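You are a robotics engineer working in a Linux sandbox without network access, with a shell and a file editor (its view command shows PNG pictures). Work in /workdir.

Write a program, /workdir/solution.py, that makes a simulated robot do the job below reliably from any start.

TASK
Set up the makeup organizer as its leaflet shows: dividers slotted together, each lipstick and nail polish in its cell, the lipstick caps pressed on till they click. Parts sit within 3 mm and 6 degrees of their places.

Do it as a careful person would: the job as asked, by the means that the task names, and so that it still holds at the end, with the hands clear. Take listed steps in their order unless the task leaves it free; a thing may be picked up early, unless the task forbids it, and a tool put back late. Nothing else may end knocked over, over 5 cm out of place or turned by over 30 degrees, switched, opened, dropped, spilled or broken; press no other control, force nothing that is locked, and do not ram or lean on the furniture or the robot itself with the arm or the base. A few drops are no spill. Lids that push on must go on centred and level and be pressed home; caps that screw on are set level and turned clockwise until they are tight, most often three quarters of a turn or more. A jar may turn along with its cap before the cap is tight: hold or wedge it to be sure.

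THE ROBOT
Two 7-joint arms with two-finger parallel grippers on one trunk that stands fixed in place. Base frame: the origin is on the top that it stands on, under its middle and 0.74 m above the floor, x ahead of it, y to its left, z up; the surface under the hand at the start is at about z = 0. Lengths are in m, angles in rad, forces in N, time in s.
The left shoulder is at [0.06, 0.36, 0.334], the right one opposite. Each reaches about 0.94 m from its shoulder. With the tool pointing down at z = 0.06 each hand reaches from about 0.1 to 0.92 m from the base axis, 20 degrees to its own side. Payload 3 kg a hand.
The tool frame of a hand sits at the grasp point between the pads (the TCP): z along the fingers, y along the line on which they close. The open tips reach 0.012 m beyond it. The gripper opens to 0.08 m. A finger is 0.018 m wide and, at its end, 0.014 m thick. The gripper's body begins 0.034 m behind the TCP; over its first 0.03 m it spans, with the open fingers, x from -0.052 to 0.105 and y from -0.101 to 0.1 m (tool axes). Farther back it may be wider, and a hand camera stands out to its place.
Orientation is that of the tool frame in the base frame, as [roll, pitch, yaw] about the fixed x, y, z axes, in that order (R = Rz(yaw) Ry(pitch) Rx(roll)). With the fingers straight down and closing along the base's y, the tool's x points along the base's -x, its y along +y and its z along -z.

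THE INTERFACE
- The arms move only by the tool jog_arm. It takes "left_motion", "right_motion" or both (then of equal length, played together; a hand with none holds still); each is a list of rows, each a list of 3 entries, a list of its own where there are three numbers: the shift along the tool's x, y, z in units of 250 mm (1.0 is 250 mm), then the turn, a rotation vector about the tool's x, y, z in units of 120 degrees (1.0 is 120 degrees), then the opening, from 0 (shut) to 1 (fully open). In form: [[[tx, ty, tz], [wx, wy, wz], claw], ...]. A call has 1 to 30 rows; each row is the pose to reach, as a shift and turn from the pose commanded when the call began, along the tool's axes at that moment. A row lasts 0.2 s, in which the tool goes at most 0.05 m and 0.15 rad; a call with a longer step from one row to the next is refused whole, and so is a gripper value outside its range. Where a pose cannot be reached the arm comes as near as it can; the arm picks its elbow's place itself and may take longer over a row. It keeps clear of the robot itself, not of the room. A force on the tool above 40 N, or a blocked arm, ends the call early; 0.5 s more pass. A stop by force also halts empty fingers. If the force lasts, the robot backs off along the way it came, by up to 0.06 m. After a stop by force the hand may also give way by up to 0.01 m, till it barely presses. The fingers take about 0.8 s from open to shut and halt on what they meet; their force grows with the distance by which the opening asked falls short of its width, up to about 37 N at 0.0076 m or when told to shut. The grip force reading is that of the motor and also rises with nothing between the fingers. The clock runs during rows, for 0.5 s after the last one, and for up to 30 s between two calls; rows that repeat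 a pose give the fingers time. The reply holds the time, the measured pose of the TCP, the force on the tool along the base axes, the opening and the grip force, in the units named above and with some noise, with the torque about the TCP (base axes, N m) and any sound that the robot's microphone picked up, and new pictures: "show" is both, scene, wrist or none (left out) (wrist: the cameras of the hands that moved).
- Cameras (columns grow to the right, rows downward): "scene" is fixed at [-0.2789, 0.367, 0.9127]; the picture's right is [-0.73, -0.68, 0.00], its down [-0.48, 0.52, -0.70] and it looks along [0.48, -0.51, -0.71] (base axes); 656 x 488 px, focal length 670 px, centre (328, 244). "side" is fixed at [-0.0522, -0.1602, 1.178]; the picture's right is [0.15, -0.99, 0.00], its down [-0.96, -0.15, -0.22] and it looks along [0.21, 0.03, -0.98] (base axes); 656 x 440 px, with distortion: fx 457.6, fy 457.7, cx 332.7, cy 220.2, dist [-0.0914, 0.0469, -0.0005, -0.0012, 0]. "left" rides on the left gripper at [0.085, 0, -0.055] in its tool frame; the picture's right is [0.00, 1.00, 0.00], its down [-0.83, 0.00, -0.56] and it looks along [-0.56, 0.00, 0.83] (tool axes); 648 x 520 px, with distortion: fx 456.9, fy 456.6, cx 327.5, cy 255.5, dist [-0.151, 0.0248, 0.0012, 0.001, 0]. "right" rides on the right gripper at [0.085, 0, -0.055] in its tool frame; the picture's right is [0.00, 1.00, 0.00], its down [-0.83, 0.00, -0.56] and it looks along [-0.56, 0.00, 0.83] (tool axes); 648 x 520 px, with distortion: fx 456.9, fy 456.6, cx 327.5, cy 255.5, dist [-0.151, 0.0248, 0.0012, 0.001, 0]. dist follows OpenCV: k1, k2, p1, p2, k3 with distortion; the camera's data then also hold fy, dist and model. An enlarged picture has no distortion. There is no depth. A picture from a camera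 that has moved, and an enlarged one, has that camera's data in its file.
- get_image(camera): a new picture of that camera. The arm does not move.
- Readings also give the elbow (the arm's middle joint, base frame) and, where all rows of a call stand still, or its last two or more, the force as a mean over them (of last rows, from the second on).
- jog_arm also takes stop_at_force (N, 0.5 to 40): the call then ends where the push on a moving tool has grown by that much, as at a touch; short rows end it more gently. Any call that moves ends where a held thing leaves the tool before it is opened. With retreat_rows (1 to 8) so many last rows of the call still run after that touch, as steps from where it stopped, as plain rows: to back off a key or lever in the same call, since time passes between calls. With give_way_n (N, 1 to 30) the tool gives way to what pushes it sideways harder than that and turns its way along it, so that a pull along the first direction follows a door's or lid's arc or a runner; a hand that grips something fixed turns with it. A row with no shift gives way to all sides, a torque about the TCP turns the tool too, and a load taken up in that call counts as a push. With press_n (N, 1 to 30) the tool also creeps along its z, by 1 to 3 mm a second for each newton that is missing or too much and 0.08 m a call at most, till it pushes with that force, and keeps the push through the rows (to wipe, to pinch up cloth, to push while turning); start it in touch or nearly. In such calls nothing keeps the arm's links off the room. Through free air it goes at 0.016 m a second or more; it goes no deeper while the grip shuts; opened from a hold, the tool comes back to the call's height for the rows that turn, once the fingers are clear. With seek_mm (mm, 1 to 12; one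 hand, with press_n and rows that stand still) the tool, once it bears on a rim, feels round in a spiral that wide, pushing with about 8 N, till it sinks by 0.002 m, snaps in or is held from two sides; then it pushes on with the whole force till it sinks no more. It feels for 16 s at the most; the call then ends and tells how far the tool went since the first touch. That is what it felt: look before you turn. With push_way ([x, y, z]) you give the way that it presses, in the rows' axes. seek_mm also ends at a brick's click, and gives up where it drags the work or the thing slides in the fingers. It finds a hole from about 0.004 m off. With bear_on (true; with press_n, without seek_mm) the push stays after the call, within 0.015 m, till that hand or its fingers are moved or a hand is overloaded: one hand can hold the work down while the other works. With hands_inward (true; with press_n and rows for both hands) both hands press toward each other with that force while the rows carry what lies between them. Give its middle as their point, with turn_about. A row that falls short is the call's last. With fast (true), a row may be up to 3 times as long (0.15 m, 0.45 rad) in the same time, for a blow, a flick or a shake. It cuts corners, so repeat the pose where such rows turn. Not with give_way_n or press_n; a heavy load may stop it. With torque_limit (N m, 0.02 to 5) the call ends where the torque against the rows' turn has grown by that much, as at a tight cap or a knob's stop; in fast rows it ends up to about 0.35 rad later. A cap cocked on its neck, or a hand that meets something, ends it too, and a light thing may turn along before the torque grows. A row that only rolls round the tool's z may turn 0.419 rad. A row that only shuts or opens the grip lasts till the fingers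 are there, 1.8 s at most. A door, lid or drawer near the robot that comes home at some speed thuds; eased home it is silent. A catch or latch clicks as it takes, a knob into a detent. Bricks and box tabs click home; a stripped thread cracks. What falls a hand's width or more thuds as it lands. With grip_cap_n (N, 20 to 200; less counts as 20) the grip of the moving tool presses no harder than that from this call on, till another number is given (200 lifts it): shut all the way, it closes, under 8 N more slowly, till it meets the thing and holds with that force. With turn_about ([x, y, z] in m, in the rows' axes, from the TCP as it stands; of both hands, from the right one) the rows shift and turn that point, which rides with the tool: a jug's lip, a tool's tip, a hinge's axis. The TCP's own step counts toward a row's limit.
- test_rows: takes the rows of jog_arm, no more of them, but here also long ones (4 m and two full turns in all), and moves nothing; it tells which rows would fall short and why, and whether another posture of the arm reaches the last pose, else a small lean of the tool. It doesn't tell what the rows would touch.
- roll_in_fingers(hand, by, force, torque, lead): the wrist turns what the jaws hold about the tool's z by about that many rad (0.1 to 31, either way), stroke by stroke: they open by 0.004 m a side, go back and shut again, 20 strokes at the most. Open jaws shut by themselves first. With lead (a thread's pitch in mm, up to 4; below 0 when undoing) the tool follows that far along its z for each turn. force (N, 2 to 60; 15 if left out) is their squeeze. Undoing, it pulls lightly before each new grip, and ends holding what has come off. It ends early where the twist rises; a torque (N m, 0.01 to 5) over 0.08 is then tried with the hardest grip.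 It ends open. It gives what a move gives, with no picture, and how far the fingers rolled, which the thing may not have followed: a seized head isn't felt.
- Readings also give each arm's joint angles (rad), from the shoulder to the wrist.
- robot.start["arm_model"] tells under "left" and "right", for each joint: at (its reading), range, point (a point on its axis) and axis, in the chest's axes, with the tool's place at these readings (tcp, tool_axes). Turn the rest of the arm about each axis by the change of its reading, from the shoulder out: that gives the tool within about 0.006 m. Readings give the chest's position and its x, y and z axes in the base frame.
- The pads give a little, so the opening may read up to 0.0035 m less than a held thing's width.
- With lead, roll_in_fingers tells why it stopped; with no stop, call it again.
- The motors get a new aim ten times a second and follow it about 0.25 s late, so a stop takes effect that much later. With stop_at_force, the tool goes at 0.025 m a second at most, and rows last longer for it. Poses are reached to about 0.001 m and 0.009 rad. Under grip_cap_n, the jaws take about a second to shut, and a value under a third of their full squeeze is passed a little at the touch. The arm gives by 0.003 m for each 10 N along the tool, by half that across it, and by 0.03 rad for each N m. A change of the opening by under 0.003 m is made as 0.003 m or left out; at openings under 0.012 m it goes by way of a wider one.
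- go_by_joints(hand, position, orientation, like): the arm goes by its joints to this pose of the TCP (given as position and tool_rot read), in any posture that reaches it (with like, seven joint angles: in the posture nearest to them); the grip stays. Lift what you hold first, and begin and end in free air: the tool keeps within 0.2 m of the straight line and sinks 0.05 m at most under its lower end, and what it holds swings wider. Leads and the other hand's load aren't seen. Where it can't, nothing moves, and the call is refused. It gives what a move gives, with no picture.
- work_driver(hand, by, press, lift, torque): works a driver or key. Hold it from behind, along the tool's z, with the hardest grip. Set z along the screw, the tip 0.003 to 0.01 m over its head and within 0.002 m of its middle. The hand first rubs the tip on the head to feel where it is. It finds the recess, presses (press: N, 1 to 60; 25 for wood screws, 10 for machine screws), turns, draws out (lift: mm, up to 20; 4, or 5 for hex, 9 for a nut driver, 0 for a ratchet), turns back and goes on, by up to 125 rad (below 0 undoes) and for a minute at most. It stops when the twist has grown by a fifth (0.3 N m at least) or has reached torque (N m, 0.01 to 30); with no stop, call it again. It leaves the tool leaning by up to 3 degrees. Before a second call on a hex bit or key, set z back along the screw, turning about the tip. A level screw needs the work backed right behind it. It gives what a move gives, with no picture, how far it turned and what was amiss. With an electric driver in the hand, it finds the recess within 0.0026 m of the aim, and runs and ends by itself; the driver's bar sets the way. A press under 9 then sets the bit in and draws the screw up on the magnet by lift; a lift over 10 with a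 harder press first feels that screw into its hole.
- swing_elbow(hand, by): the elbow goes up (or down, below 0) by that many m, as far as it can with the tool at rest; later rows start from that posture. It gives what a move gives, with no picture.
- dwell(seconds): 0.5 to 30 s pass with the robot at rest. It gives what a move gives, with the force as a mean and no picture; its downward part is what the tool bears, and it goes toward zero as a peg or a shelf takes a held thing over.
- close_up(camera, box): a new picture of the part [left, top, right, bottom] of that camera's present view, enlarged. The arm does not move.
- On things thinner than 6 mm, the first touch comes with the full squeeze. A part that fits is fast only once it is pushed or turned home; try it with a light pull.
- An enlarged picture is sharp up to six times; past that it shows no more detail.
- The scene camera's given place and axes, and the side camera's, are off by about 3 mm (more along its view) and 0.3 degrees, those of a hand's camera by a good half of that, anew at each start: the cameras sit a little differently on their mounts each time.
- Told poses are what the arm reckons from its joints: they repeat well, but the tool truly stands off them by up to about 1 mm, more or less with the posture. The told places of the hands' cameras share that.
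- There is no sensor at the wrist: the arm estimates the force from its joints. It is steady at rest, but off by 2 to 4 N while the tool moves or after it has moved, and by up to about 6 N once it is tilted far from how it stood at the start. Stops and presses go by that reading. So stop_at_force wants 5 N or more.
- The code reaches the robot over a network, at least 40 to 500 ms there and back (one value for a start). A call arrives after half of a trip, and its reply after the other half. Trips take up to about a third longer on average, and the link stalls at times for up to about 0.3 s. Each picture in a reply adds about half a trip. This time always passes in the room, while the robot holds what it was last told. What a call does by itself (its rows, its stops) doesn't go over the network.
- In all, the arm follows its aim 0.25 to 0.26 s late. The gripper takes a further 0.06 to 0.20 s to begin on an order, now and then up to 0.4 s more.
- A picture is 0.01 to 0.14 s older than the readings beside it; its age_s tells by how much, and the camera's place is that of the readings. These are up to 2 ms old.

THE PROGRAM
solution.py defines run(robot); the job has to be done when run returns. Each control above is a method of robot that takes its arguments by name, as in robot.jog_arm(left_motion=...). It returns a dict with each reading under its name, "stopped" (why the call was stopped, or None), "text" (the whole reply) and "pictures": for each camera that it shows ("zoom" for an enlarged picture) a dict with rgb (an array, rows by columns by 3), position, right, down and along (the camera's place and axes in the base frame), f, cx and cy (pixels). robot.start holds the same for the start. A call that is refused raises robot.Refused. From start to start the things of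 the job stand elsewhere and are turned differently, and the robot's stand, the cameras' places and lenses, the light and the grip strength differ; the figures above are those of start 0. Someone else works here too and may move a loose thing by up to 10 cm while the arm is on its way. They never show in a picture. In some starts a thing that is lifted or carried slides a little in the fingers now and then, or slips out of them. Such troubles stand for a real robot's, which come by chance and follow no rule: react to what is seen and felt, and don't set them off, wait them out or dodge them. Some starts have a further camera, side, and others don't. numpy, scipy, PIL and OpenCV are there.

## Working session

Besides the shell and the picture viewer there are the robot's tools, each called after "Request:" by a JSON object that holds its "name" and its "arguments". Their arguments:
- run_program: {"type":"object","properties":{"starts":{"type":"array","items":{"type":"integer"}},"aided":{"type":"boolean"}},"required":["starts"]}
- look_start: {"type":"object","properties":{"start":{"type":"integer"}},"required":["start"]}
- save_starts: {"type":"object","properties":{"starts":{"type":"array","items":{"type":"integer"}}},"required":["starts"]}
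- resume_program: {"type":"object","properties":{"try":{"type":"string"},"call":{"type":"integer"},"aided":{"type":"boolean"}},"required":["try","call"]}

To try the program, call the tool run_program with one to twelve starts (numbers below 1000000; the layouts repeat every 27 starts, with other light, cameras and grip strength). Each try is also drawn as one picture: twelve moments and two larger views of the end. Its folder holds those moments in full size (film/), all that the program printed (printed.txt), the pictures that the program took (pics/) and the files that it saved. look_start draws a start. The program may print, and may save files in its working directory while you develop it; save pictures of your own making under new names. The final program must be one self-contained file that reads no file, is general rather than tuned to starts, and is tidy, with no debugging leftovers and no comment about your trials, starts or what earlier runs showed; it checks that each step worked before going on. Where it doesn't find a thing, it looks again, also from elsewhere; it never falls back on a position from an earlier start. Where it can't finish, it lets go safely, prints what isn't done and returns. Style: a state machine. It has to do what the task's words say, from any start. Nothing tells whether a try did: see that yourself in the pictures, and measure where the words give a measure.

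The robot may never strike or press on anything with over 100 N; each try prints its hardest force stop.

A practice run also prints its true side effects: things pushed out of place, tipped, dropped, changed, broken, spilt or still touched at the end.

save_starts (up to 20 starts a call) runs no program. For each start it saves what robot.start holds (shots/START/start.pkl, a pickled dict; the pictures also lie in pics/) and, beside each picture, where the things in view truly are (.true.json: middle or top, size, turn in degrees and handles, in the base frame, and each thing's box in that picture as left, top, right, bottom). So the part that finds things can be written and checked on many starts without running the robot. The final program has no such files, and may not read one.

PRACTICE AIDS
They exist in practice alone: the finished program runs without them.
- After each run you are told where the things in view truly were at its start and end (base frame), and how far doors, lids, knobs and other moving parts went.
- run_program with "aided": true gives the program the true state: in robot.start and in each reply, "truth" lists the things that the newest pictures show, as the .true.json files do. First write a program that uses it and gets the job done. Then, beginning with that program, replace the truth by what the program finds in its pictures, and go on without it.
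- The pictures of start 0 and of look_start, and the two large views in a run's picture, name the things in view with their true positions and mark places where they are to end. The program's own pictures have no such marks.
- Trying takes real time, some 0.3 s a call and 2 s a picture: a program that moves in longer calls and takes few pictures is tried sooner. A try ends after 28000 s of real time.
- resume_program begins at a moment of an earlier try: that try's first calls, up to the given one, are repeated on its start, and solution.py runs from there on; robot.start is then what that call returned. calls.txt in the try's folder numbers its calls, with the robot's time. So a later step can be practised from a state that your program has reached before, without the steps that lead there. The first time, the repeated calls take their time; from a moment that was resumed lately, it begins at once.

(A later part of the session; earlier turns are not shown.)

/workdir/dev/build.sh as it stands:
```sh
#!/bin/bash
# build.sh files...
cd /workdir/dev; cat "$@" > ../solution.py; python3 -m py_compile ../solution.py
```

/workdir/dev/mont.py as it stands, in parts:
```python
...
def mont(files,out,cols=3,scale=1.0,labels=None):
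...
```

Request:
{"name": "run_program", "arguments": {"starts": [228,229,230,231,232,233,234,235,236,237,240,241]}}

```text
start 228: the program ran to its end; ended at 1435 s after 790 calls; force stops 0; side effects: none; picture: runs/040_start228/film.png
truly, at the start (base frame, m): makeup organizer middle [0.232, 0.086, 0.017], turned 24.0 degrees; long divider middle [0.462, 0.259, 0.022], turned -94.0 degrees; short divider middle [0.423, 0.261, 0.022], turned -94.0 degrees; short divider middle [0.383, 0.264, 0.022], turned -94.0 degrees; short divider middle [0.343, 0.266, 0.022], turned -94.0 degrees; red lipstick middle [0.307, -0.069, 0.033], turned 92.0 degrees; red nail polish middle [0.226, -0.328, 0.036], turned 14.0 degrees; pink lipstick middle [0.068, -0.083, 0.033], turned -134.0 degrees; pink nail polish middle [0.213, -0.468, 0.036], turned -86.0 degrees; orange lipstick middle [0.428, -0.474, 0.033], turned -13.0 degrees; orange nail polish middle [0.416, -0.255, 0.036], turned 143.0 degrees; purple lipstick middle [0.363, -0.326, 0.033], turned -144.0 degrees; purple nail polish middle [0.373, -0.401, 0.036], turned 48.0 degrees; lipstick cap middle [0.398, 0.005, 0.012], turned -101.0 degrees; lipstick cap middle [0.342, -0.132, 0.012], turned -166.0 degrees; lipstick cap middle [0.22, -0.042, 0.012], turned 54.0 degrees
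truly, at the end (base frame, m): makeup organizer middle [0.233, 0.086, 0.017], turned 24.0 degrees; long divider middle [0.235, 0.083, 0.024], turned 24.0 degrees; short divider middle [0.27, 0.103, 0.024], turned 114.0 degrees; short divider middle [0.197, 0.07, 0.024], turned 114.0 degrees; short divider middle [0.233, 0.087, 0.024], turned 114.0 degrees; red lipstick middle [0.185, 0.043, 0.043], turned 57.0 degrees; red nail polish middle [0.171, 0.077, 0.046], turned -67.0 degrees; pink lipstick middle [0.223, 0.06, 0.043], turned -110.0 degrees; pink nail polish middle [0.208, 0.093, 0.046], turned 24.0 degrees; orange lipstick middle [0.259, 0.076, 0.043], turned 118.0 degrees; orange nail polish middle [0.245, 0.109, 0.046], turned 24.0 degrees; purple lipstick middle [0.296, 0.092, 0.043], turned 130.0 degrees; purple nail polish middle [0.281, 0.125, 0.046], turned 114.0 degrees; lipstick cap middle [0.185, 0.043, 0.063], turned -21.0 degrees; lipstick cap middle [0.223, 0.06, 0.063], turned -6.0 degrees; lipstick cap middle [0.296, 0.092, 0.063], turned 63.0 degrees

start 229: the program ran to its end; ended at 1530 s after 804 calls; force stops 0; side effects: none; picture: runs/040_start229/film.png
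truly, at the start (base frame, m): makeup organizer middle [0.195, -0.051, 0.017], turned -173.0 degrees; long divider middle [0.315, 0.135, 0.022], turned -68.0 degrees; short divider middle [0.278, 0.12, 0.022], turned -68.0 degrees; short divider middle [0.241, 0.105, 0.022], turned -68.0 degrees; short divider middle [0.204, 0.09, 0.022], turned -68.0 degrees; red lipstick middle [0.354, -0.189, 0.033], turned -75.0 degrees; red nail polish middle [0.359, -0.022, 0.036], turned -3.0 degrees; pink lipstick middle [0.578, -0.461, 0.033], turned -104.0 degrees; pink nail polish middle [0.316, -0.301, 0.036], turned 108.0 degrees; orange lipstick middle [0.385, -0.095, 0.033], turned 17.0 degrees; orange nail polish middle [0.478, -0.378, 0.036], turned -141.0 degrees; purple lipstick middle [0.422, -0.232, 0.033], turned 154.0 degrees; purple nail polish middle [0.276, -0.229, 0.036], turned -104.0 degrees; lipstick cap middle [0.443, -0.545, 0.012], turned 115.0 degrees; lipstick cap middle [0.328, -0.456, 0.012], turned 14.0 degrees; lipstick cap middle [0.457, -0.012, 0.012], turned -161.0 degrees
truly, at the end (base frame, m): makeup organizer middle [0.196, -0.051, 0.017], turned -173.0 degrees; long divider middle [0.196, -0.047, 0.024], turned 7.0 degrees; short divider middle [0.196, -0.051, 0.024], turned -83.0 degrees; short divider middle [0.236, -0.047, 0.024], turned -83.0 degrees; short divider middle [0.156, -0.056, 0.024], turned -83.0 degrees; red lipstick middle [0.252, -0.023, 0.043], turned -23.0 degrees; red nail polish middle [0.257, -0.059, 0.046], turned -83.0 degrees; pink lipstick middle [0.214, -0.029, 0.043], turned 69.0 degrees; pink nail polish middle [0.218, -0.065, 0.046], turned 7.0 degrees; orange lipstick middle [0.175, -0.034, 0.043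], turned -142.0 degrees; orange nail polish middle [0.178, -0.07, 0.046], turned -83.0 degrees; purple lipstick middle [0.136, -0.039, 0.043], turned 11.0 degrees; purple nail polish middle [0.139, -0.075, 0.046], turned -172.0 degrees; lipstick cap middle [0.214, -0.029, 0.063], turned 23.0 degrees; lipstick cap middle [0.252, -0.023, 0.063], turned 53.0 degrees; lipstick cap middle [0.175, -0.034, 0.063], turned 21.0 degrees
setback: the lipstick cap did not go in

start 230: the program ran to its end; ended at 1468 s after 796 calls; force stops 0; side effects: none; picture: runs/040_start230/film.png
truly, at the start (base frame, m): makeup organizer middle [0.255, 0.048, 0.017], turned 89.0 degrees; long divider middle [0.447, 0.204, 0.022], turned -116.0 degrees; short divider middle [0.411, 0.222, 0.022], turned -116.0 degrees; short divider middle [0.375, 0.239, 0.022], turned -116.0 degrees; short divider middle [0.339, 0.257, 0.022], turned -116.0 degrees; red lipstick middle [0.157, -0.165, 0.033], turned -5.0 degrees; red nail polish middle [0.429, -0.014, 0.036], turned 156.0 degrees; pink lipstick middle [0.449, -0.382, 0.033], turned 113.0 degrees; pink nail polish middle [0.294, -0.156, 0.036], turned -55.0 degrees; orange lipstick middle [0.232, -0.317, 0.033], turned -96.0 degrees; orange nail polish middle [0.286, -0.392, 0.036], turned 178.0 degrees; purple lipstick middle [0.292, -0.213, 0.033], turned 49.0 degrees; purple nail polish middle [0.612, -0.304, 0.036], turned 31.0 degrees; lipstick cap middle [0.302, -0.265, 0.012], turned -79.0 degrees; lipstick cap middle [0.371, 0.011, 0.012], turned -150.0 degrees; lipstick cap middle [0.095, -0.117, 0.012], turned 25.0 degrees
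truly, at the end (base frame, m): makeup organizer middle [0.255, 0.048, 0.017], turned 89.0 degrees; long divider middle [0.258, 0.048, 0.024], turned -91.0 degrees; short divider middle [0.253, 0.008, 0.024], turned 179.0 degrees; short divider middle [0.254, 0.048, 0.024], turned 179.0 degrees; short divider middle [0.255, 0.088, 0.024], turned 179.0 degrees; red lipstick middle [0.273, -0.012, 0.043], turned 68.0 degrees; red nail polish middle [0.237, -0.012, 0.046], turned 180.0 degrees; pink lipstick middle [0.274, 0.027, 0.043], turned 172.0 degrees; pink nail polish middle [0.238, 0.029, 0.046], turned -1.0 degrees; orange lipstick middle [0.276, 0.067, 0.043], turned -67.0 degrees; orange nail polish middle [0.239, 0.069, 0.046], turned -1.0 degrees; purple lipstick middle [0.276, 0.108, 0.043], turned 18.0 degrees; purple nail polish middle [0.24, 0.108, 0.046], turned -91.0 degrees; lipstick cap middle [0.274, 0.027, 0.063], turned 52.0 degrees; lipstick cap middle [0.276, 0.067, 0.063], turned 47.0 degrees; lipstick cap middle [0.273, -0.012, 0.063], turned 60.0 degrees

start 231: the program ran to its end; ended at 1738 s after 910 calls; force stops 1, the hardest at 45 N; side effects: none; picture: runs/040_start231/film.png
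truly, at the start (base frame, m): makeup organizer middle [0.369, -0.114, 0.017], turned -92.0 degrees; long divider middle [0.353, 0.094, 0.022], turned -73.0 degrees; short divider middle [0.315, 0.082, 0.022], turned -73.0 degrees; short divider middle [0.277, 0.071, 0.022], turned -73.0 degrees; short divider middle [0.238, 0.059, 0.022], turned -73.0 degrees; red lipstick middle [0.249, -0.055, 0.033], turned -15.0 degrees; red nail polish middle [0.351, -0.339, 0.036], turned -85.0 degrees; pink lipstick middle [0.256, -0.103, 0.033], turned -43.0 degrees; pink nail polish middle [0.192, -0.35, 0.036], turned 11.0 degrees; orange lipstick middle [0.285, -0.479, 0.033], turned -125.0 degrees; orange nail polish middle [0.614, -0.295, 0.036], turned 112.0 degrees; purple lipstick middle [0.191, -0.141, 0.033], turned -55.0 degrees; purple nail polish middle [0.288, -0.334, 0.036], turned -37.0 degrees; lipstick cap middle [0.263, -0.228, 0.012], turned 24.0 degrees; lipstick cap middle [0.467, -0.113, 0.012], turned -141.0 degrees; lipstick cap middle [0.115, -0.237, 0.012], turned -140.0 degrees
truly, at the end (base frame, m): makeup organizer middle [0.369, -0.114, 0.017], turned -92.0 degrees; long divider middle [0.365, -0.114, 0.024], turned -92.0 degrees; short divider middle [0.368, -0.114, 0.024], turned -2.0 degrees; short divider middle [0.37, -0.075, 0.024], turned -2.0 degrees; short divider middle [0.366, -0.154, 0.024], turned -2.0 degrees; red lipstick middle [0.352, -0.055, 0.043], turned -166.0 degrees; red nail polish middle [0.386, -0.055, 0.046], turned -95.0 degrees; pink lipstick middle [0.349, -0.095, 0.043], turned 164.0 degrees; pink nail polish middle [0.386, -0.096, 0.046], turned -3.0 degrees; orange lipstick middle [0.348, -0.134, 0.043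], turned -157.0 degrees; orange nail polish middle [0.384, -0.135, 0.046], turned 177.0 degrees; purple lipstick middle [0.346, -0.175, 0.043], turned 77.0 degrees; purple nail polish middle [0.382, -0.175, 0.046], turned -92.0 degrees; lipstick cap middle [0.348, -0.134, 0.063], turned -77.0 degrees; lipstick cap middle [0.352, -0.055, 0.063], turned -71.0 degrees; lipstick cap middle [0.346, -0.175, 0.063], turned -1.0 degrees
setback: the short divider did not go in
setback: the short divider did not go in
setback: the lipstick cap did not go in
setback: the lipstick cap slipped out of the fingers
setback: the hand met something above the orange nail polish

start 232: the program ran to its end; ended at 1481 s after 816 calls; force stops 0; side effects: none; picture: runs/040_start232/film.png
truly, at the start (base frame, m): makeup organizer middle [0.207, -0.063, 0.017], turned 16.0 degrees; long divider middle [0.388, 0.183, 0.022], turned -87.0 degrees; short divider middle [0.348, 0.181, 0.022], turned -87.0 degrees; short divider middle [0.308, 0.179, 0.022], turned -87.0 degrees; short divider middle [0.268, 0.177, 0.022], turned -87.0 degrees; red lipstick middle [0.211, -0.163, 0.033], turned -91.0 degrees; red nail polish middle [0.354, -0.33, 0.036], turned 71.0 degrees; pink lipstick middle [0.434, -0.138, 0.033], turned 154.0 degrees; pink nail polish middle [0.29, -0.171, 0.036], turned 178.0 degrees; orange lipstick middle [0.36, -0.424, 0.033], turned -52.0 degrees; orange nail polish middle [0.356, -0.108, 0.036], turned 123.0 degrees; purple lipstick middle [0.367, -0.539, 0.033], turned 139.0 degrees; purple nail polish middle [0.277, -0.257, 0.036], turned -38.0 degrees; lipstick cap middle [0.393, -0.008, 0.012], turned 119.0 degrees; lipstick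 cap middle [0.428, -0.192, 0.012], turned 101.0 degrees; lipstick cap middle [0.457, -0.402, 0.012], turned -115.0 degrees
truly, at the end (base frame, m): makeup organizer middle [0.208, -0.063, 0.017], turned 16.0 degrees; long divider middle [0.209, -0.067, 0.024], turned -164.0 degrees; short divider middle [0.208, -0.063, 0.024], turned 106.0 degrees; short divider middle [0.169, -0.074, 0.024], turned 106.0 degrees; short divider middle [0.246, -0.052, 0.024], turned 106.0 degrees; red lipstick middle [0.156, -0.098, 0.043], turned -90.0 degrees; red nail polish middle [0.145, -0.064, 0.046], turned -75.0 degrees; pink lipstick middle [0.195, -0.089, 0.043], turned 110.0 degrees; pink nail polish middle [0.185, -0.054, 0.046], turned 15.0 degrees; orange lipstick middle [0.232, -0.077, 0.043], turned 8.0 degrees; orange nail polish middle [0.223, -0.042, 0.046], turned 106.0 degrees; purple lipstick middle [0.271, -0.066, 0.043], turned -144.0 degrees; purple nail polish middle [0.26, -0.031, 0.046], turned -165.0 degrees; lipstick cap middle [0.195, -0.089, 0.063], turned 53.0 degrees; lipstick cap middle [0.232, -0.077, 0.063], turned 34.0 degrees; lipstick cap middle [0.156, -0.098, 0.063], turned 38.0 degrees

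start 233: the program ran to its end; ended at 1600 s after 906 calls; force stops 0; side effects: none; picture: runs/040_start233/film.png
truly, at the start (base frame, m): makeup organizer middle [0.276, -0.06, 0.017], turned -3.0 degrees; long divider middle [0.275, 0.089, 0.022], turned -114.0 degrees; short divider middle [0.238, 0.105, 0.022], turned -114.0 degrees; short divider middle [0.202, 0.121, 0.022], turned -114.0 degrees; short divider middle [0.165, 0.137, 0.022], turned -114.0 degrees; red lipstick middle [0.223, -0.178, 0.033], turned -12.0 degrees; red nail polish middle [0.521, -0.353, 0.036], turned 36.0 degrees; pink lipstick middle [0.343, -0.167, 0.033], turned 137.0 degrees; pink nail polish middle [0.342, -0.32, 0.036], turned 115.0 degrees; orange lipstick middle [0.048, -0.228, 0.033], turned -171.0 degrees; orange nail polish middle [0.337, -0.407, 0.036], turned -48.0 degrees; purple lipstick middle [0.366, 0.029, 0.033], turned -151.0 degrees; purple nail polish middle [0.348, -0.222, 0.036], turned 172.0 degrees; lipstick cap middle [0.161, -0.445, 0.012], turned 20.0 degrees; lipstick cap middle [0.253, -0.293, 0.012], turned -90.0 degrees; lipstick cap middle [0.376, -0.592, 0.012], turned 2.0 degrees
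truly, at the end (base frame, m): makeup organizer middle [0.275, -0.06, 0.017], turned -4.0 degrees; long divider middle [0.275, -0.064, 0.024], turned 176.0 degrees; short divider middle [0.235, -0.057, 0.024], turned 86.0 degrees; short divider middle [0.276, -0.059, 0.024], turned 86.0 degrees; short divider middle [0.315, -0.063, 0.024], turned 87.0 degrees; red lipstick middle [0.214, -0.076, 0.043], turned 89.0 degrees; red nail polish middle [0.217, -0.041, 0.046], turned 176.0 degrees; pink lipstick middle [0.255, -0.079, 0.043], turned -3.0 degrees; pink nail polish middle [0.256, -0.042, 0.046], turned 177.0 degrees; orange lipstick middle [0.295, -0.081, 0.043], turned 65.0 degrees; orange nail polish middle [0.297, -0.045, 0.046], turned -3.0 degrees; purple lipstick middle [0.334, -0.084, 0.043], turned 146.0 degrees; purple nail polish middle [0.336, -0.048, 0.046], turned 177.0 degrees; lipstick cap middle [0.295, -0.081, 0.063], turned -47.0 degrees; lipstick cap middle [0.255, -0.079, 0.063], turned -20.0 degrees; lipstick cap middle [0.214, -0.076, 0.063], turned 42.0 degrees
setback: the short divider did not go in

start 234: the program ran to its end; ended at 2373 s after 1075 calls; force stops 0; side effects: none; picture: runs/040_start234/film.png
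truly, at the start (base frame, m): makeup organizer middle [0.257, 0.102, 0.017], turned -171.0 degrees; long divider middle [0.424, 0.265, 0.022], turned -72.0 degrees; short divider middle [0.386, 0.253, 0.022], turned -72.0 degrees; short divider middle [0.348, 0.24, 0.022], turned -72.0 degrees; short divider middle [0.31, 0.228, 0.022], turned -72.0 degrees; red lipstick middle [0.43, -0.353, 0.033], turned -14.0 degrees; red nail polish middle [0.212, -0.428, 0.036], turned -174.0 degrees; pink lipstick middle [0.298, -0.319, 0.033], turned -138.0 degrees; pink nail polish middle [0.325, -0.182, 0.036], turned -18.0 degrees; orange lipstick middle [0.327, -0.078, 0.033], turned 103.0 degrees; orange nail polish middle [0.397, 0.079, 0.036], turned -160.0 degrees; purple lipstick middle [0.421, -0.245, 0.033], turned -41.0 degrees; purple nail polish middle [0.57, -0.316, 0.036], turned -64.0 degrees; lipstick cap middle [0.304, -0.011, 0.012], turned 162.0 degrees; lipstick cap middle [0.36, -0.314, 0.012], turned 110.0 degrees; lipstick cap middle [0.449, -0.074, 0.012], turned 37.0 degrees
truly, at the end (base frame, m): makeup organizer middle [0.271, 0.124, 0.017], turned -171.0 degrees; long divider middle [0.27, 0.128, 0.024], turned 9.0 degrees; short divider middle [0.271, 0.124, 0.024], turned -81.0 degrees; short divider middle [0.311, 0.13, 0.024], turned -81.0 degrees; short divider middle [0.231, 0.118, 0.024], turned -81.0 degrees; red lipstick middle [0.327, 0.153, 0.043], turned -5.0 degrees; red nail polish middle [0.212, -0.428, 0.036], turned -174.0 degrees; pink lipstick middle [0.287, 0.146, 0.043], turned -155.0 degrees; pink nail polish middle [0.325, -0.182, 0.036], turned -18.0 degrees; orange lipstick middle [0.249, 0.14, 0.043], turned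 157.0 degrees; orange nail polish middle [0.397, 0.079, 0.036], turned -160.0 degrees; purple lipstick middle [0.208, 0.134, 0.043], turned -32.0 degrees; purple nail polish middle [0.57, -0.316, 0.036], turned -64.0 degrees; lipstick cap middle [0.249, 0.14, 0.063], turned -7.0 degrees; lipstick cap middle [0.327, 0.153, 0.063], turned 57.0 degrees; lipstick cap middle [0.35, -0.049, 0.017], turned -129.0 degrees
setback: the short divider did not go in
setback: the short divider did not go in
setback: the lipstick cap did not go in
setback: the lipstick cap is not where it was
setback: the lipstick cap slipped out of the fingers
setback: the lipstick cap slipped out of the fingers
setback: the lipstick cap has been taken too often
setback: the lipstick cap has been taken too often
setback: the lipstick cap has been taken too often
setback: the lipstick cap has been taken too often
setback: the lipstick cap has been taken too often
setback: the lipstick cap has been taken too often
setback: the lipstick cap has been taken too often
setback: the lipstick cap has been taken too often
setback: the lipstick cap has been taken too often
setback: the lipstick cap has been taken too often
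setback: the lipstick cap has been taken too often
setback: the lipstick cap has been taken too often
setback: the lipstick cap has been taken too often
not done: cap of the purple lipstick
not done: red nail polish
not done: pink nail polish
not done: orange nail polish
not done: purple nail polish

start 235: the program ran to its end; ended at 1160 s after 665 calls; force stops 0; side effects: none; picture: runs/040_start235/film.png
truly, at the start (base frame, m): makeup organizer middle [0.276, -0.025, 0.017], turned 147.0 degrees; long divider middle [0.454, 0.131, 0.022], turned -94.0 degrees; short divider middle [0.414, 0.134, 0.022], turned -94.0 degrees; short divider middle [0.374, 0.137, 0.022], turned -94.0 degrees; short divider middle [0.334, 0.14, 0.022], turned -94.0 degrees; red lipstick middle [0.364, -0.281, 0.033], turned -5.0 degrees; red nail polish middle [0.354, -0.159, 0.036], turned -165.0 degrees; pink lipstick middle [0.195, -0.16, 0.033], turned 134.0 degrees; pink nail polish middle [0.568, -0.397, 0.036], turned -96.0 degrees; orange lipstick middle [0.324, -0.498, 0.033], turned -112.0 degrees; orange nail polish middle [0.417, -0.301, 0.036], turned 168.0 degrees; purple lipstick middle [0.193, -0.377, 0.033], turned 67.0 degrees; purple nail polish middle [0.257, -0.155, 0.036], turned -163.0 degrees; lipstick cap middle [0.188, -0.464, 0.012], turned 137.0 degrees; lipstick cap middle [0.413, -0.078, 0.012], turned -88.0 degrees; lipstick cap middle [0.453, -0.007, 0.012], turned 55.0 degrees
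truly, at the end (base frame, m): makeup organizer middle [0.277, -0.025, 0.017], turned 147.0 degrees; long divider middle [0.279, -0.022, 0.024], turned -33.0 degrees; short divider middle [0.277, -0.026, 0.024], turned -123.0 degrees; short divider middle [0.311, -0.047, 0.024], turned -123.0 degrees; short divider middle [0.243, -0.004, 0.024], turned -123.0 degrees; red lipstick middle [0.337, -0.041, 0.043], turned 126.0 degrees; red nail polish middle [0.354, -0.159, 0.036], turned -165.0 degrees; pink lipstick middle [0.304, -0.019, 0.043], turned 71.0 degrees; pink nail polish middle [0.568, -0.397, 0.036], turned -96.0 degrees; orange lipstick middle [0.271, 0.002, 0.043], turned 35.0 degrees; orange nail polish middle [0.417, -0.301, 0.036], turned 168.0 degrees; purple lipstick middle [0.238, 0.024, 0.043], turned 140.0 degrees; purple nail polish middle [0.257, -0.155, 0.036], turned -163.0 degrees; lipstick cap middle [0.271, 0.002, 0.063], turned 118.0 degrees; lipstick cap middle [0.304, -0.019, 0.063], turned 11.0 degrees; lipstick cap middle [0.451, -0.008, 0.012], turned -57.0 degrees
setback: no way to put down the lipstick cap
setback: no way to put down the lipstick cap
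setback: no way to put down the lipstick cap
setback: no way to put down the lipstick cap
setback: no way to put down the lipstick cap
setback: no way to put down the lipstick cap
setback: no way to put down the lipstick cap
setback: no way to put down the lipstick cap
setback: no way to put down the lipstick cap
setback: no way to put down the lipstick cap
setback: no way to put down the lipstick cap
setback: no way to put down the lipstick cap
setback: no way to put down the lipstick cap
not done: cap of the purple lipstick
not done: red nail polish
not done: pink nail polish
not done: orange nail polish
not done: purple nail polish

start 236: the program ran to its end; ended at 2323 s after 979 calls; force stops 0; side effects: none; picture: runs/040_start236/film.png
truly, at the start (base frame, m): makeup organizer middle [0.356, -0.2, 0.017], turned -96.0 degrees; long divider middle [0.397, 0.164, 0.022], turned -95.0 degrees; short divider middle [0.357, 0.168, 0.022], turned -95.0 degrees; short divider middle [0.317, 0.171, 0.022], turned -95.0 degrees; short divider middle [0.277, 0.174, 0.022], turned -95.0 degrees; red lipstick middle [0.618, -0.42, 0.033], turned -118.0 degrees; red nail polish middle [0.501, -0.415, 0.036], turned -21.0 degrees; pink lipstick middle [0.385, -0.075, 0.033], turned -9.0 degrees; pink nail polish middle [0.273, -0.334, 0.036], turned 18.0 degrees; orange lipstick middle [0.121, -0.146, 0.033], turned 169.0 degrees; orange nail polish middle [0.26, -0.03, 0.036], turned 150.0 degrees; purple lipstick middle [0.375, -0.376, 0.033], turned 128.0 degrees; purple nail polish middle [0.38, -0.444, 0.036], turned 74.0 degrees; lipstick cap middle [0.237, -0.193, 0.012], turned -164.0 degrees; lipstick cap middle [0.168, -0.111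, 0.012], turned -109.0 degrees; lipstick cap middle [0.261, -0.416, 0.012], turned -22.0 degrees
truly, at the end (base frame, m): makeup organizer middle [0.356, -0.199, 0.017], turned -96.0 degrees; long divider middle [0.352, -0.199, 0.024], turned -96.0 degrees; short divider middle [0.355, -0.199, 0.024], turned -5.0 degrees; short divider middle [0.352, -0.239, 0.024], turned -5.0 degrees; short divider middle [0.36, -0.159, 0.024], turned -6.0 degrees; red lipstick middle [0.342, -0.139, 0.043], turned 18.0 degrees; red nail polish middle [0.376, -0.141, 0.046], turned -6.0 degrees; pink lipstick middle [0.338, -0.179, 0.043], turned -75.0 degrees; pink nail polish middle [0.373, -0.181, 0.046], turned -96.0 degrees; orange lipstick middle [0.335, -0.218, 0.043], turned 14.0 degrees; orange nail polish middle [0.37, -0.221, 0.046], turned 174.0 degrees; purple lipstick middle [0.331, -0.257, 0.043], turned 108.0 degrees; purple nail polish middle [0.366, -0.26, 0.046], turned 85.0 degrees; lipstick cap middle [0.338, -0.179, 0.063], turned 55.0 degrees; lipstick cap middle [0.335, -0.218, 0.063], turned -77.0 degrees; lipstick cap middle [0.342, -0.139, 0.063], turned 37.0 degrees
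setback: the lipstick cap did not go in
setback: the hand met something on its way to the lipstick cap
setback: the hand met something on its way to the lipstick cap
setback: the hand met something on its way to the lipstick cap
setback: the hand met something above the lipstick cap
setback: the hand met something above the lipstick cap
setback: the hand met something above the lipstick cap
setback: things near the orange nail polish have moved

start 237: the program ran to its end; ended at 1370 s after 776 calls; force stops 0; side effects: none; picture: runs/040_start237/film.png
truly, at the start (base frame, m): makeup organizer middle [0.272, 0.025, 0.017], turned 0.0 degrees; long divider middle [0.376, 0.194, 0.022], turned -75.0 degrees; short divider middle [0.337, 0.183, 0.022], turned -75.0 degrees; short divider middle [0.299, 0.173, 0.022], turned -75.0 degrees; short divider middle [0.26, 0.162, 0.022], turned -75.0 degrees; red lipstick middle [0.369, -0.066, 0.033], turned 2.0 degrees; red nail polish middle [0.335, -0.125, 0.036], turned -114.0 degrees; pink lipstick middle [0.23, -0.082, 0.033], turned 163.0 degrees; pink nail polish middle [0.423, -0.487, 0.036], turned 13.0 degrees; orange lipstick middle [0.285, -0.252, 0.033], turned -9.0 degrees; orange nail polish middle [0.162, -0.427, 0.036], turned 54.0 degrees; purple lipstick middle [0.405, -0.207, 0.033], turned 58.0 degrees; purple nail polish middle [0.372, -0.381, 0.036], turned -66.0 degrees; lipstick cap middle [0.244, -0.193, 0.012], turned -33.0 degrees; lipstick cap middle [0.259, -0.434, 0.012], turned 14.0 degrees; lipstick cap middle [0.328, -0.502, 0.012], turned 26.0 degrees
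truly, at the end (base frame, m): makeup organizer middle [0.272, 0.025, 0.017], turned 0.0 degrees; long divider middle [0.273, 0.021, 0.024], turned 0.0 degrees; short divider middle [0.232, 0.025, 0.024], turned 90.0 degrees; short divider middle [0.313, 0.025, 0.024], turned 90.0 degrees; short divider middle [0.272, 0.025, 0.024], turned 90.0 degrees; red lipstick middle [0.212, 0.006, 0.043], turned -89.0 degrees; red nail polish middle [0.213, 0.041, 0.046], turned -180.0 degrees; pink lipstick middle [0.252, 0.005, 0.043], turned -152.0 degrees; pink nail polish middle [0.253, 0.041, 0.046], turned 180.0 degrees; orange lipstick middle [0.292, 0.006, 0.043], turned 66.0 degrees; orange nail polish middle [0.292, 0.042, 0.046], turned 180.0 degrees; purple lipstick middle [0.331, 0.005, 0.043], turned 148.0 degrees; purple nail polish middle [0.332, 0.042, 0.046], turned 1.0 degrees; lipstick cap middle [0.252, 0.005, 0.063], turned -38.0 degrees; lipstick cap middle [0.292, 0.006, 0.063], turned 36.0 degrees; lipstick cap middle [0.331, 0.005, 0.063], turned 56.0 degrees
setback: the lipstick cap did not go in

start 240: the program ran to its end; ended at 1992 s after 979 calls; force stops 0; side effects: none; picture: runs/040_start240/film.png
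truly, at the start (base frame, m): makeup organizer middle [0.388, -0.139, 0.017], turned 5.0 degrees; long divider middle [0.408, 0.118, 0.022], turned -102.0 degrees; short divider middle [0.369, 0.126, 0.022], turned -102.0 degrees; short divider middle [0.329, 0.134, 0.022], turned -102.0 degrees; short divider middle [0.29, 0.142, 0.022], turned -102.0 degrees; red lipstick middle [0.162, -0.459, 0.033], turned 161.0 degrees; red nail polish middle [0.242, -0.048, 0.036], turned 35.0 degrees; pink lipstick middle [0.317, -0.489, 0.033], turned -145.0 degrees; pink nail polish middle [0.102, -0.153, 0.036], turned -40.0 degrees; orange lipstick middle [0.496, -0.333, 0.033], turned -85.0 degrees; orange nail polish middle [0.346, -0.012, 0.036], turned 40.0 degrees; purple lipstick middle [0.245, -0.176, 0.033], turned -58.0 degrees; purple nail polish middle [0.346, -0.324, 0.036], turned 166.0 degrees; lipstick cap middle [0.237, -0.4, 0.012], turned 161.0 degrees; lipstick cap middle [0.394, -0.459, 0.012], turned -178.0 degrees; lipstick cap middle [0.296, -0.405, 0.012], turned 132.0 degrees
truly, at the end (base frame, m): makeup organizer middle [0.387, -0.139, 0.017], turned 5.0 degrees; long divider middle [0.388, -0.143, 0.024], turned 5.0 degrees; short divider middle [0.427, -0.135, 0.024], turned 95.0 degrees; short divider middle [0.347, -0.143, 0.024], turned 96.0 degrees; short divider middle [0.388, -0.139, 0.024], turned 95.0 degrees; red lipstick middle [0.329, -0.164, 0.043], turned -74.0 degrees; red nail polish middle [0.327, -0.128, 0.046], turned -84.0 degrees; pink lipstick middle [0.369, -0.16, 0.043], turned -80.0 degrees; pink nail polish middle [0.367, -0.125, 0.046], turned -175.0 degrees; orange lipstick middle [0.409, -0.157, 0.043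], turned -65.0 degrees; orange nail polish middle [0.405, -0.122, 0.046], turned 96.0 degrees; purple lipstick middle [0.449, -0.153, 0.043], turned -52.0 degrees; purple nail polish middle [0.446, -0.117, 0.046], turned -84.0 degrees; lipstick cap middle [0.449, -0.153, 0.063], turned -136.0 degrees; lipstick cap middle [0.329, -0.164, 0.063], turned 95.0 degrees; lipstick cap middle [0.369, -0.16, 0.063], turned -36.0 degrees
setback: the short divider did not go in
setback: the short divider did not go in
setback: the short divider did not go in
setback: the lipstick cap is not where it was

start 241: the program ran to its end; ended at 324 s after 180 calls; force stops 0; side effects: none; picture: runs/040_start241/film.png
truly, at the start (base frame, m): makeup organizer middle [0.155, -0.125, 0.017], turned 116.0 degrees; long divider middle [0.492, 0.249, 0.022], turned -85.0 degrees; short divider middle [0.452, 0.246, 0.022], turned -85.0 degrees; short divider middle [0.412, 0.243, 0.022], turned -85.0 degrees; short divider middle [0.372, 0.239, 0.022], turned -85.0 degrees; red lipstick middle [0.465, -0.146, 0.033], turned 121.0 degrees; red nail polish middle [0.373, -0.043, 0.036], turned 6.0 degrees; pink lipstick middle [0.311, -0.052, 0.033], turned -36.0 degrees; pink nail polish middle [0.386, -0.112, 0.036], turned -118.0 degrees; orange lipstick middle [0.452, -0.227, 0.033], turned 58.0 degrees; orange nail polish middle [0.303, -0.19, 0.036], turned 106.0 degrees; purple lipstick middle [0.453, -0.042, 0.033], turned 86.0 degrees; purple nail polish middle [0.367, -0.404, 0.036], turned 30.0 degrees; lipstick cap middle [0.191, 0.057, 0.012], turned -36.0 degrees; lipstick cap middle [0.531, -0.371, 0.012], turned 123.0 degrees; lipstick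 cap middle [0.173, -0.302, 0.012], turned -31.0 degrees
truly, at the end (base frame, m): makeup organizer middle [0.083, -0.153, 0.017], turned 114.0 degrees; long divider middle [0.492, 0.249, 0.022], turned -85.0 degrees; short divider middle [0.452, 0.246, 0.022], turned -85.0 degrees; short divider middle [0.412, 0.243, 0.022], turned -85.0 degrees; short divider middle [0.372, 0.239, 0.022], turned -85.0 degrees; red lipstick middle [0.465, -0.146, 0.033], turned 121.0 degrees; red nail polish middle [0.373, -0.043, 0.036], turned 6.0 degrees; pink lipstick middle [0.311, -0.052, 0.033], turned -36.0 degrees; pink nail polish middle [0.386, -0.112, 0.036], turned -118.0 degrees; orange lipstick middle [0.452, -0.227, 0.033], turned 58.0 degrees; orange nail polish middle [0.303, -0.19, 0.036], turned 106.0 degrees; purple lipstick middle [0.453, -0.042, 0.033], turned 86.0 degrees; purple nail polish middle [0.367, -0.404, 0.036], turned 30.0 degrees; lipstick cap middle [0.191, 0.057, 0.012], turned -36.0 degrees; lipstick cap middle [0.531, -0.371, 0.012], turned 123.0 degrees; lipstick cap middle [0.173, -0.302, 0.012], turned -31.0 degrees
setback: the views of the tray disagree
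setback: the views of the tray disagree
setback: the views of the tray disagree
setback: the views of the tray disagree
setback: the views of the tray disagree
setback: the views of the tray disagree
setback: the views of the tray disagree
setback: the views of the tray disagree
setback: the views of the tray disagree
setback: the views of the tray disagree
setback: the views of the tray disagree
setback: the views of the tray disagree
setback: the views of the tray disagree
not done: long divider
not done: short divider
not done: short divider
not done: short divider
not done: red lipstick
not done: pink lipstick
not done: orange lipstick
not done: purple lipstick
not done: cap of the red lipstick
not done: cap of the pink lipstick
not done: cap of the orange lipstick
not done: cap of the purple lipstick
not done: red nail polish
not done: pink nail polish
not done: orange nail polish
not done: purple nail polish
```

View /workdir/runs/040_start241/film.png

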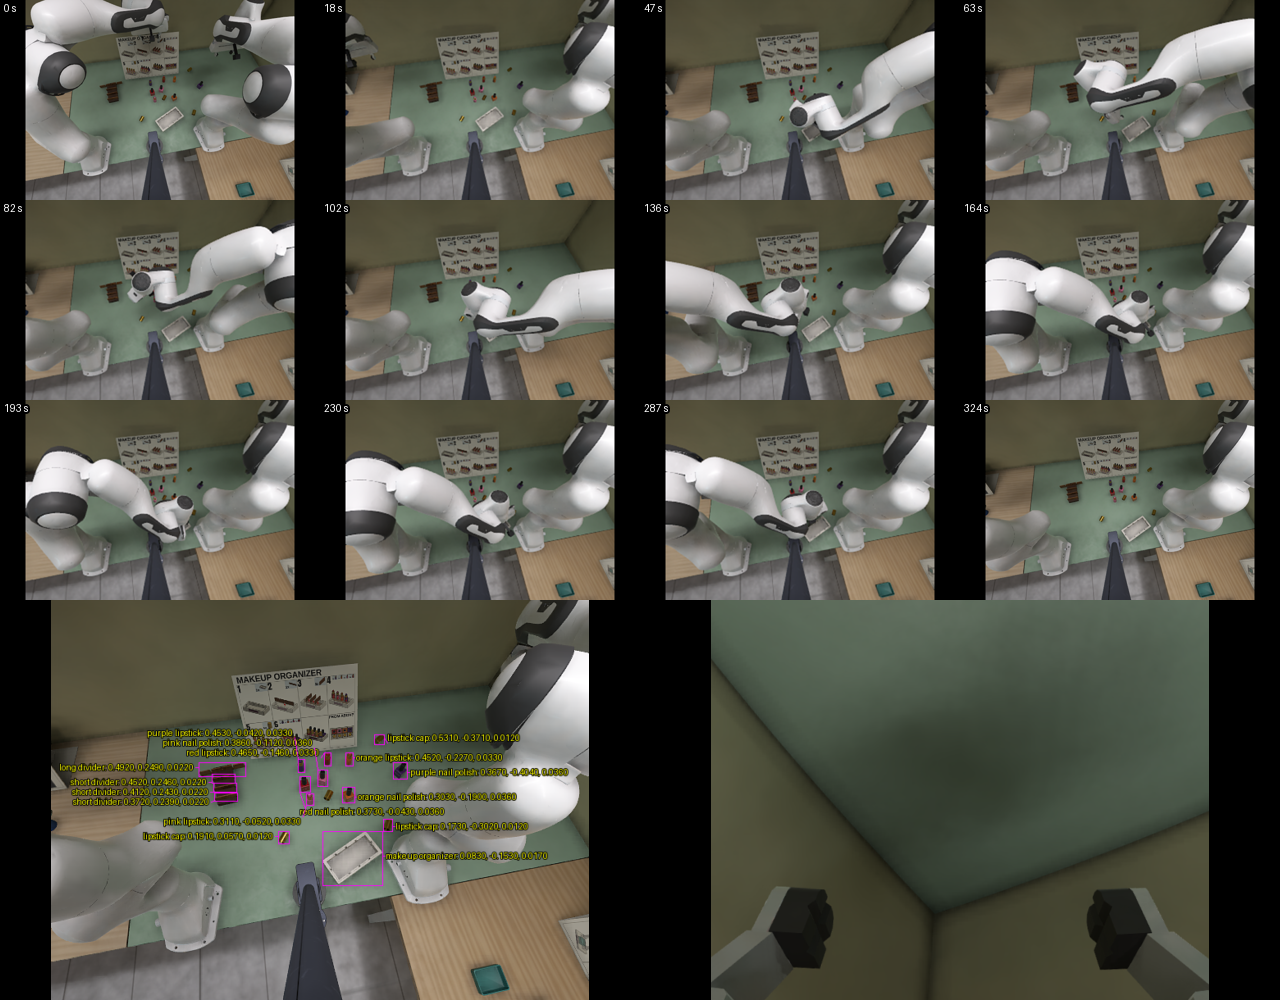

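```bash
cd /workdir/dev; wc -l ../tmp/mc1.txt; grep -v " True " ../tmp/mc1.txt | cut -c1-300; pgrep -f t61.py | wc -l; ls ../runs/040_start241/pics | grep png | sort -n | tr '\n' ' '; cat mont.py | head -20; grep -n "^def calibrate" -A52 src/f_find.py src/e_see.py | cut -d- -f3- | cut -c1-130
```

```text
89 ../tmp/mc1.txt
27 layouts
54 033_start162 False 857s ['moved tray to [ 230. -274.]', 'moved purple lipstick to [ 424. -293.]'] ['SLIDE for short divider [21. 36.] l tilt 12 (10s)', 'tick cap u2.0 (38s)', 'tick cap u2.0 (43s)', 'no room for the hand at the purple nail polish']
71 032_start152 False 102s ['moved tray to [345. -39.]', 'moved lipstick cap to [ 153. -292.]'] ['tick cap u2.0 (14s)', 'draw lipstick cap']
4
000_left.png 000_right.png 000_scene.png 000_side.png 006_left.png 008_left.png 012_left.png 021_right.png 024_right.png 028_right.png 033_right.png 037_right.png 042_right.png 046_right.png 052_right.png 056_right.png 060_right.png 067_right.png 074_right.png 079_right.png 084_right.png 092_left.png 095_left.png 098_left.png 101_left.png 105_left.png 109_left.png 112_left.png 116_left.png 119_left.png 123_left.png 126_left.png 130_left.png 133_left.png 137_left.png 140_left.png 144_left.png 147_left.png 151_left.png 154_left.png 158_left.png 161_left.png 164_left.png 168_left.png 171_left.png 174_left.png 178_left.png 181_left.png 185_left.png 188_left.png 191_left.png 195_left.png 198_left.png 201_left.png 205_left.png 208_left.png 211_left.png import sys,cv2,numpy as np
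def mont(files,out,cols=3,scale=1.0,labels=None):
    ims=[cv2.imread(f) if isinstance(f,str) else f for f in files]
    ims=[cv2.resize(i,None,fx=scale,fy=scale,interpolation=cv2.INTER_AREA if scale<1 else cv2.INTER_CUBIC) for i in ims]
    H=max(i.shape[0] for i in ims);W=max(i.shape[1] for i in ims)
    rows=(len(ims)+cols-1)//cols
    M=np.zeros((rows*H,cols*W,3),np.uint8)
    for k,i in enumerate(ims):
        r,c=divmod(k,cols)
        M[r*H:r*H+i.shape[0],c*W:c*W+i.shape[1]]=i
        l=labels[k] if labels else (files[k][-32:] if isinstance(files[k],str) else str(k))
        cv2.putText(M,l,(c*W+4,r*H+14),0,0.45,(0,255,255),1)
    cv2.imwrite(out,M)
if __name__=='__main__':
    mont(sys.argv[4:],sys.argv[1],int(sys.argv[2]),float(sys.argv[3]))
src/f_find.py:310:def calibrate(arm, views, table):
    """Work out from views of the tray how a camera sits on its hand. Tells how far the views disagree."""
    tray, others = table.tray, table.known(table.tray)
    tray.level()
    for reach in (5 * MM, 2 * MM):
        start, frame = tray.pose, shift(*tray.middle)
        weights = np.concatenate([MOUNT_SPREAD, (0.01, 0.01, 0.4 * MM, 0.1 * DEG, 0.1 * DEG, 5 * DEG)]) ** -2
        normal, push = np.diag(weights), -weights * np.r_[twist_between(np.eye(4), arm.mount_error), np.zeros(6)]
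        sightings = []
        for view in views:
            tray.pose = start
            if fit_edges(tray, [view], others, UNCALIBRATED, reach=reach) > 0.4:
                seen = twist_between(frame, tray.pose @ inverse(start) @ frame)
                weight = np.linalg.inv(tray.covariance + np.diag(POSTURE_SPREAD ** 2))
                slope = np.hstack([-adjoint(inverse(frame) @ view.pose), np.eye(6)])
                normal, push = normal + slope.T @ weight @ slope, push + slope.T @ weight @ seen
                sightings.append((slope, seen))
        errors = np.linalg.solve(normal, push)
        arm.mount_error = arm.mount_error @ twist_pose(errors[:6])
        tray.pose = frame @ twist_pose(errors[6:]) @ inverse(frame) @ start
    if len(sightings) < max(4, len(views) - 1):
        return np.inf
    return max(norm((slope @ errors - seen)[:2]) for slope, seen in sightings)
```

```bash
cd /workdir/runs/040_start235; tail -22 calls.txt | tr '\n' ';'; ls pics | grep png | sort -n | tail -48 | tr '\n' ' '; cd /workdir/dev; python3 - <<'E'
import glob,os
from mont import mont
fs=sorted(glob.glob('/workdir/runs/040_start235/pics/*.png'),key=lambda f:int(os.path.basename(f).split('_')[0]))
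mont(fs[-38:-24]+fs[-2:],'/workdir/tmp/m.png',4,0.55,[os.path.basename(f) for f in fs[-38:-24]+fs[-2:]])
E
```

```text
644 1123.3 s get_image;645 1123.5 s close_up;646 1124.5 s get_image;647 1124.6 s close_up;648 1125.7 s get_image;649 1125.8 s close_up;650 1127.0 s get_image;651 1127.1 s close_up;652 1128.2 s get_image;653 1128.4 s close_up;654 1133.2 s jog_arm;655 1137.0 s jog_arm;656 1140.8 s jog_arm;657 1143.9 s jog_arm;658 1145.3 s jog_arm;659 1147.9 s jog_arm;660 1149.2 s jog_arm;661 1151.8 s jog_arm;662 1153.2 s jog_arm;663 1154.5 s go_by_joints;664 1156.6 s go_by_joints;665 1159.4 s go_by_joints;613_right.png 614_zoom.png 617_right.png 618_zoom.png 624_right.png 625_zoom.png 629_right.png 630_zoom.png 633_right.png 634_zoom.png 640_right.png 641_zoom.png 646_right.png 647_zoom.png 659_right.png 660_zoom.png 669_left.png 670_zoom.png 673_left.png 674_zoom.png 680_left.png 681_zoom.png 684_left.png 685_zoom.png 686_left.png 687_zoom.png 688_left.png 689_zoom.png 690_left.png 691_zoom.png 692_left.png 693_zoom.png 694_left.png 695_zoom.png 696_left.png 697_zoom.png 698_left.png 699_zoom.png 700_left.png 701_zoom.png 702_left.png 703_zoom.png 704_left.png 705_zoom.png 706_left.png 707_zoom.png 708_left.png 709_zoom.png 
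```

View /workdir/tmp/m.png

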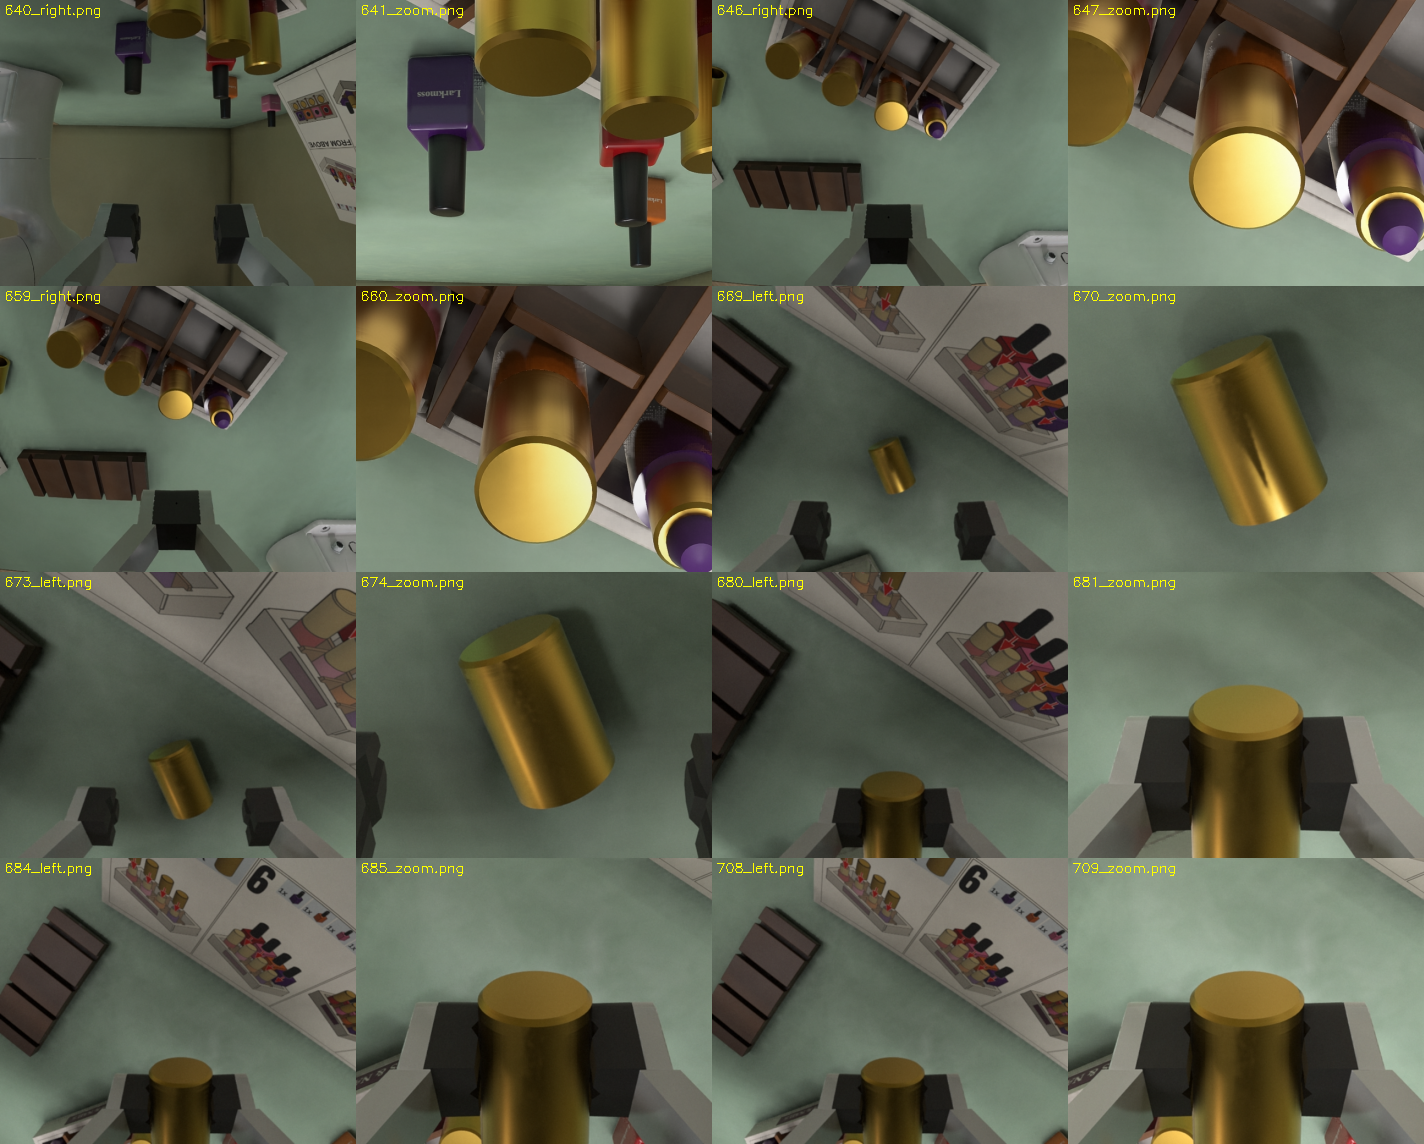

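```bash
cd /workdir/dev; echo "LIMIT=14" > exp16.py; ./build.sh src/*.py dbg.py exp16.py; cat lg sm
```

```text
#!/usr/bin/env python3
# lg RUN a b [regex]: log lines between calls a and b
import sys,re
run,a,b=sys.argv[1],int(sys.argv[2]),int(sys.argv[3]); rx=sys.argv[4] if len(sys.argv)>4 else '.'
n=0
for l in open('/workdir/runs/%s/log.txt'%run):
    m=re.search(r'#(\d+)',l)
    if m: n=int(m.group(1))
    if a<=n<=b and re.search(rx,l) and not l.rstrip().endswith('picture'): print(('' if m else '%d '%n)+l.strip().replace('lipstick cap','cap').replace(' vs truth',' vs')[:170])
#!/usr/bin/env python3
# sm RUN [width]: one-line story of a run (exact name) or of all runs with that prefix
import sys,glob,os,re
a=sys.argv[1].rstrip('/'); W=int(sys.argv[2]) if len(sys.argv)>2 else 2500
ds=['/workdir/runs/'+a] if os.path.isdir('/workdir/runs/'+a) else sorted(glob.glob('/workdir/runs/'+a+'*'))
for d in ds:
    out=[]
    for l in open(d+'/log.txt'):
        l=l.strip()
        if not re.search(r'^APPROACH|^SET_DOWN|^SEARCH|>>|LOST|FOUND|SLIP|missed|REFUSED',l): continue
        if 'REFUSED' in l: l='REF'
        elif 'missed' in l: l='miss'
        elif 'SLIP' in l:
            m=re.search(r'\[(\S+) \S+ (\S+)\]\(\S+ (\S+) ',l); l='slip(%s,%s,%s)'%m.groups()
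        for x,y in ((r'^APPROACH #(\d+) \S+ ',r'; #\1 '),('>> inserted .* left ','in '),('>> setback: (the )?','!!'),('>> ',''),(' tilt ',' '),(' vs truth',''),('lipstick cap','cap'),('lipstick','lip'),('nail polish','pol'),(r'!!.* did not go in','!'),(r'SET_DOWN #(\d+) \S+',r'SD\1'),(' divider',''),(r'pressed (-?\d*\.\d)\d* True',r'pr\1'),(' right ',' R'),(' left ',' L')): l=re.sub(x,y,l)
        if out and out[-1][0]==l: out[-1][1]+=1
        else: out.append([l,1])
    print('==',os.path.basename(d),'|'.join(l+(' x%d'%n if n>1 else '') for l,n in out).replace('|;',';').replace('|!|','!|')[:W])
```

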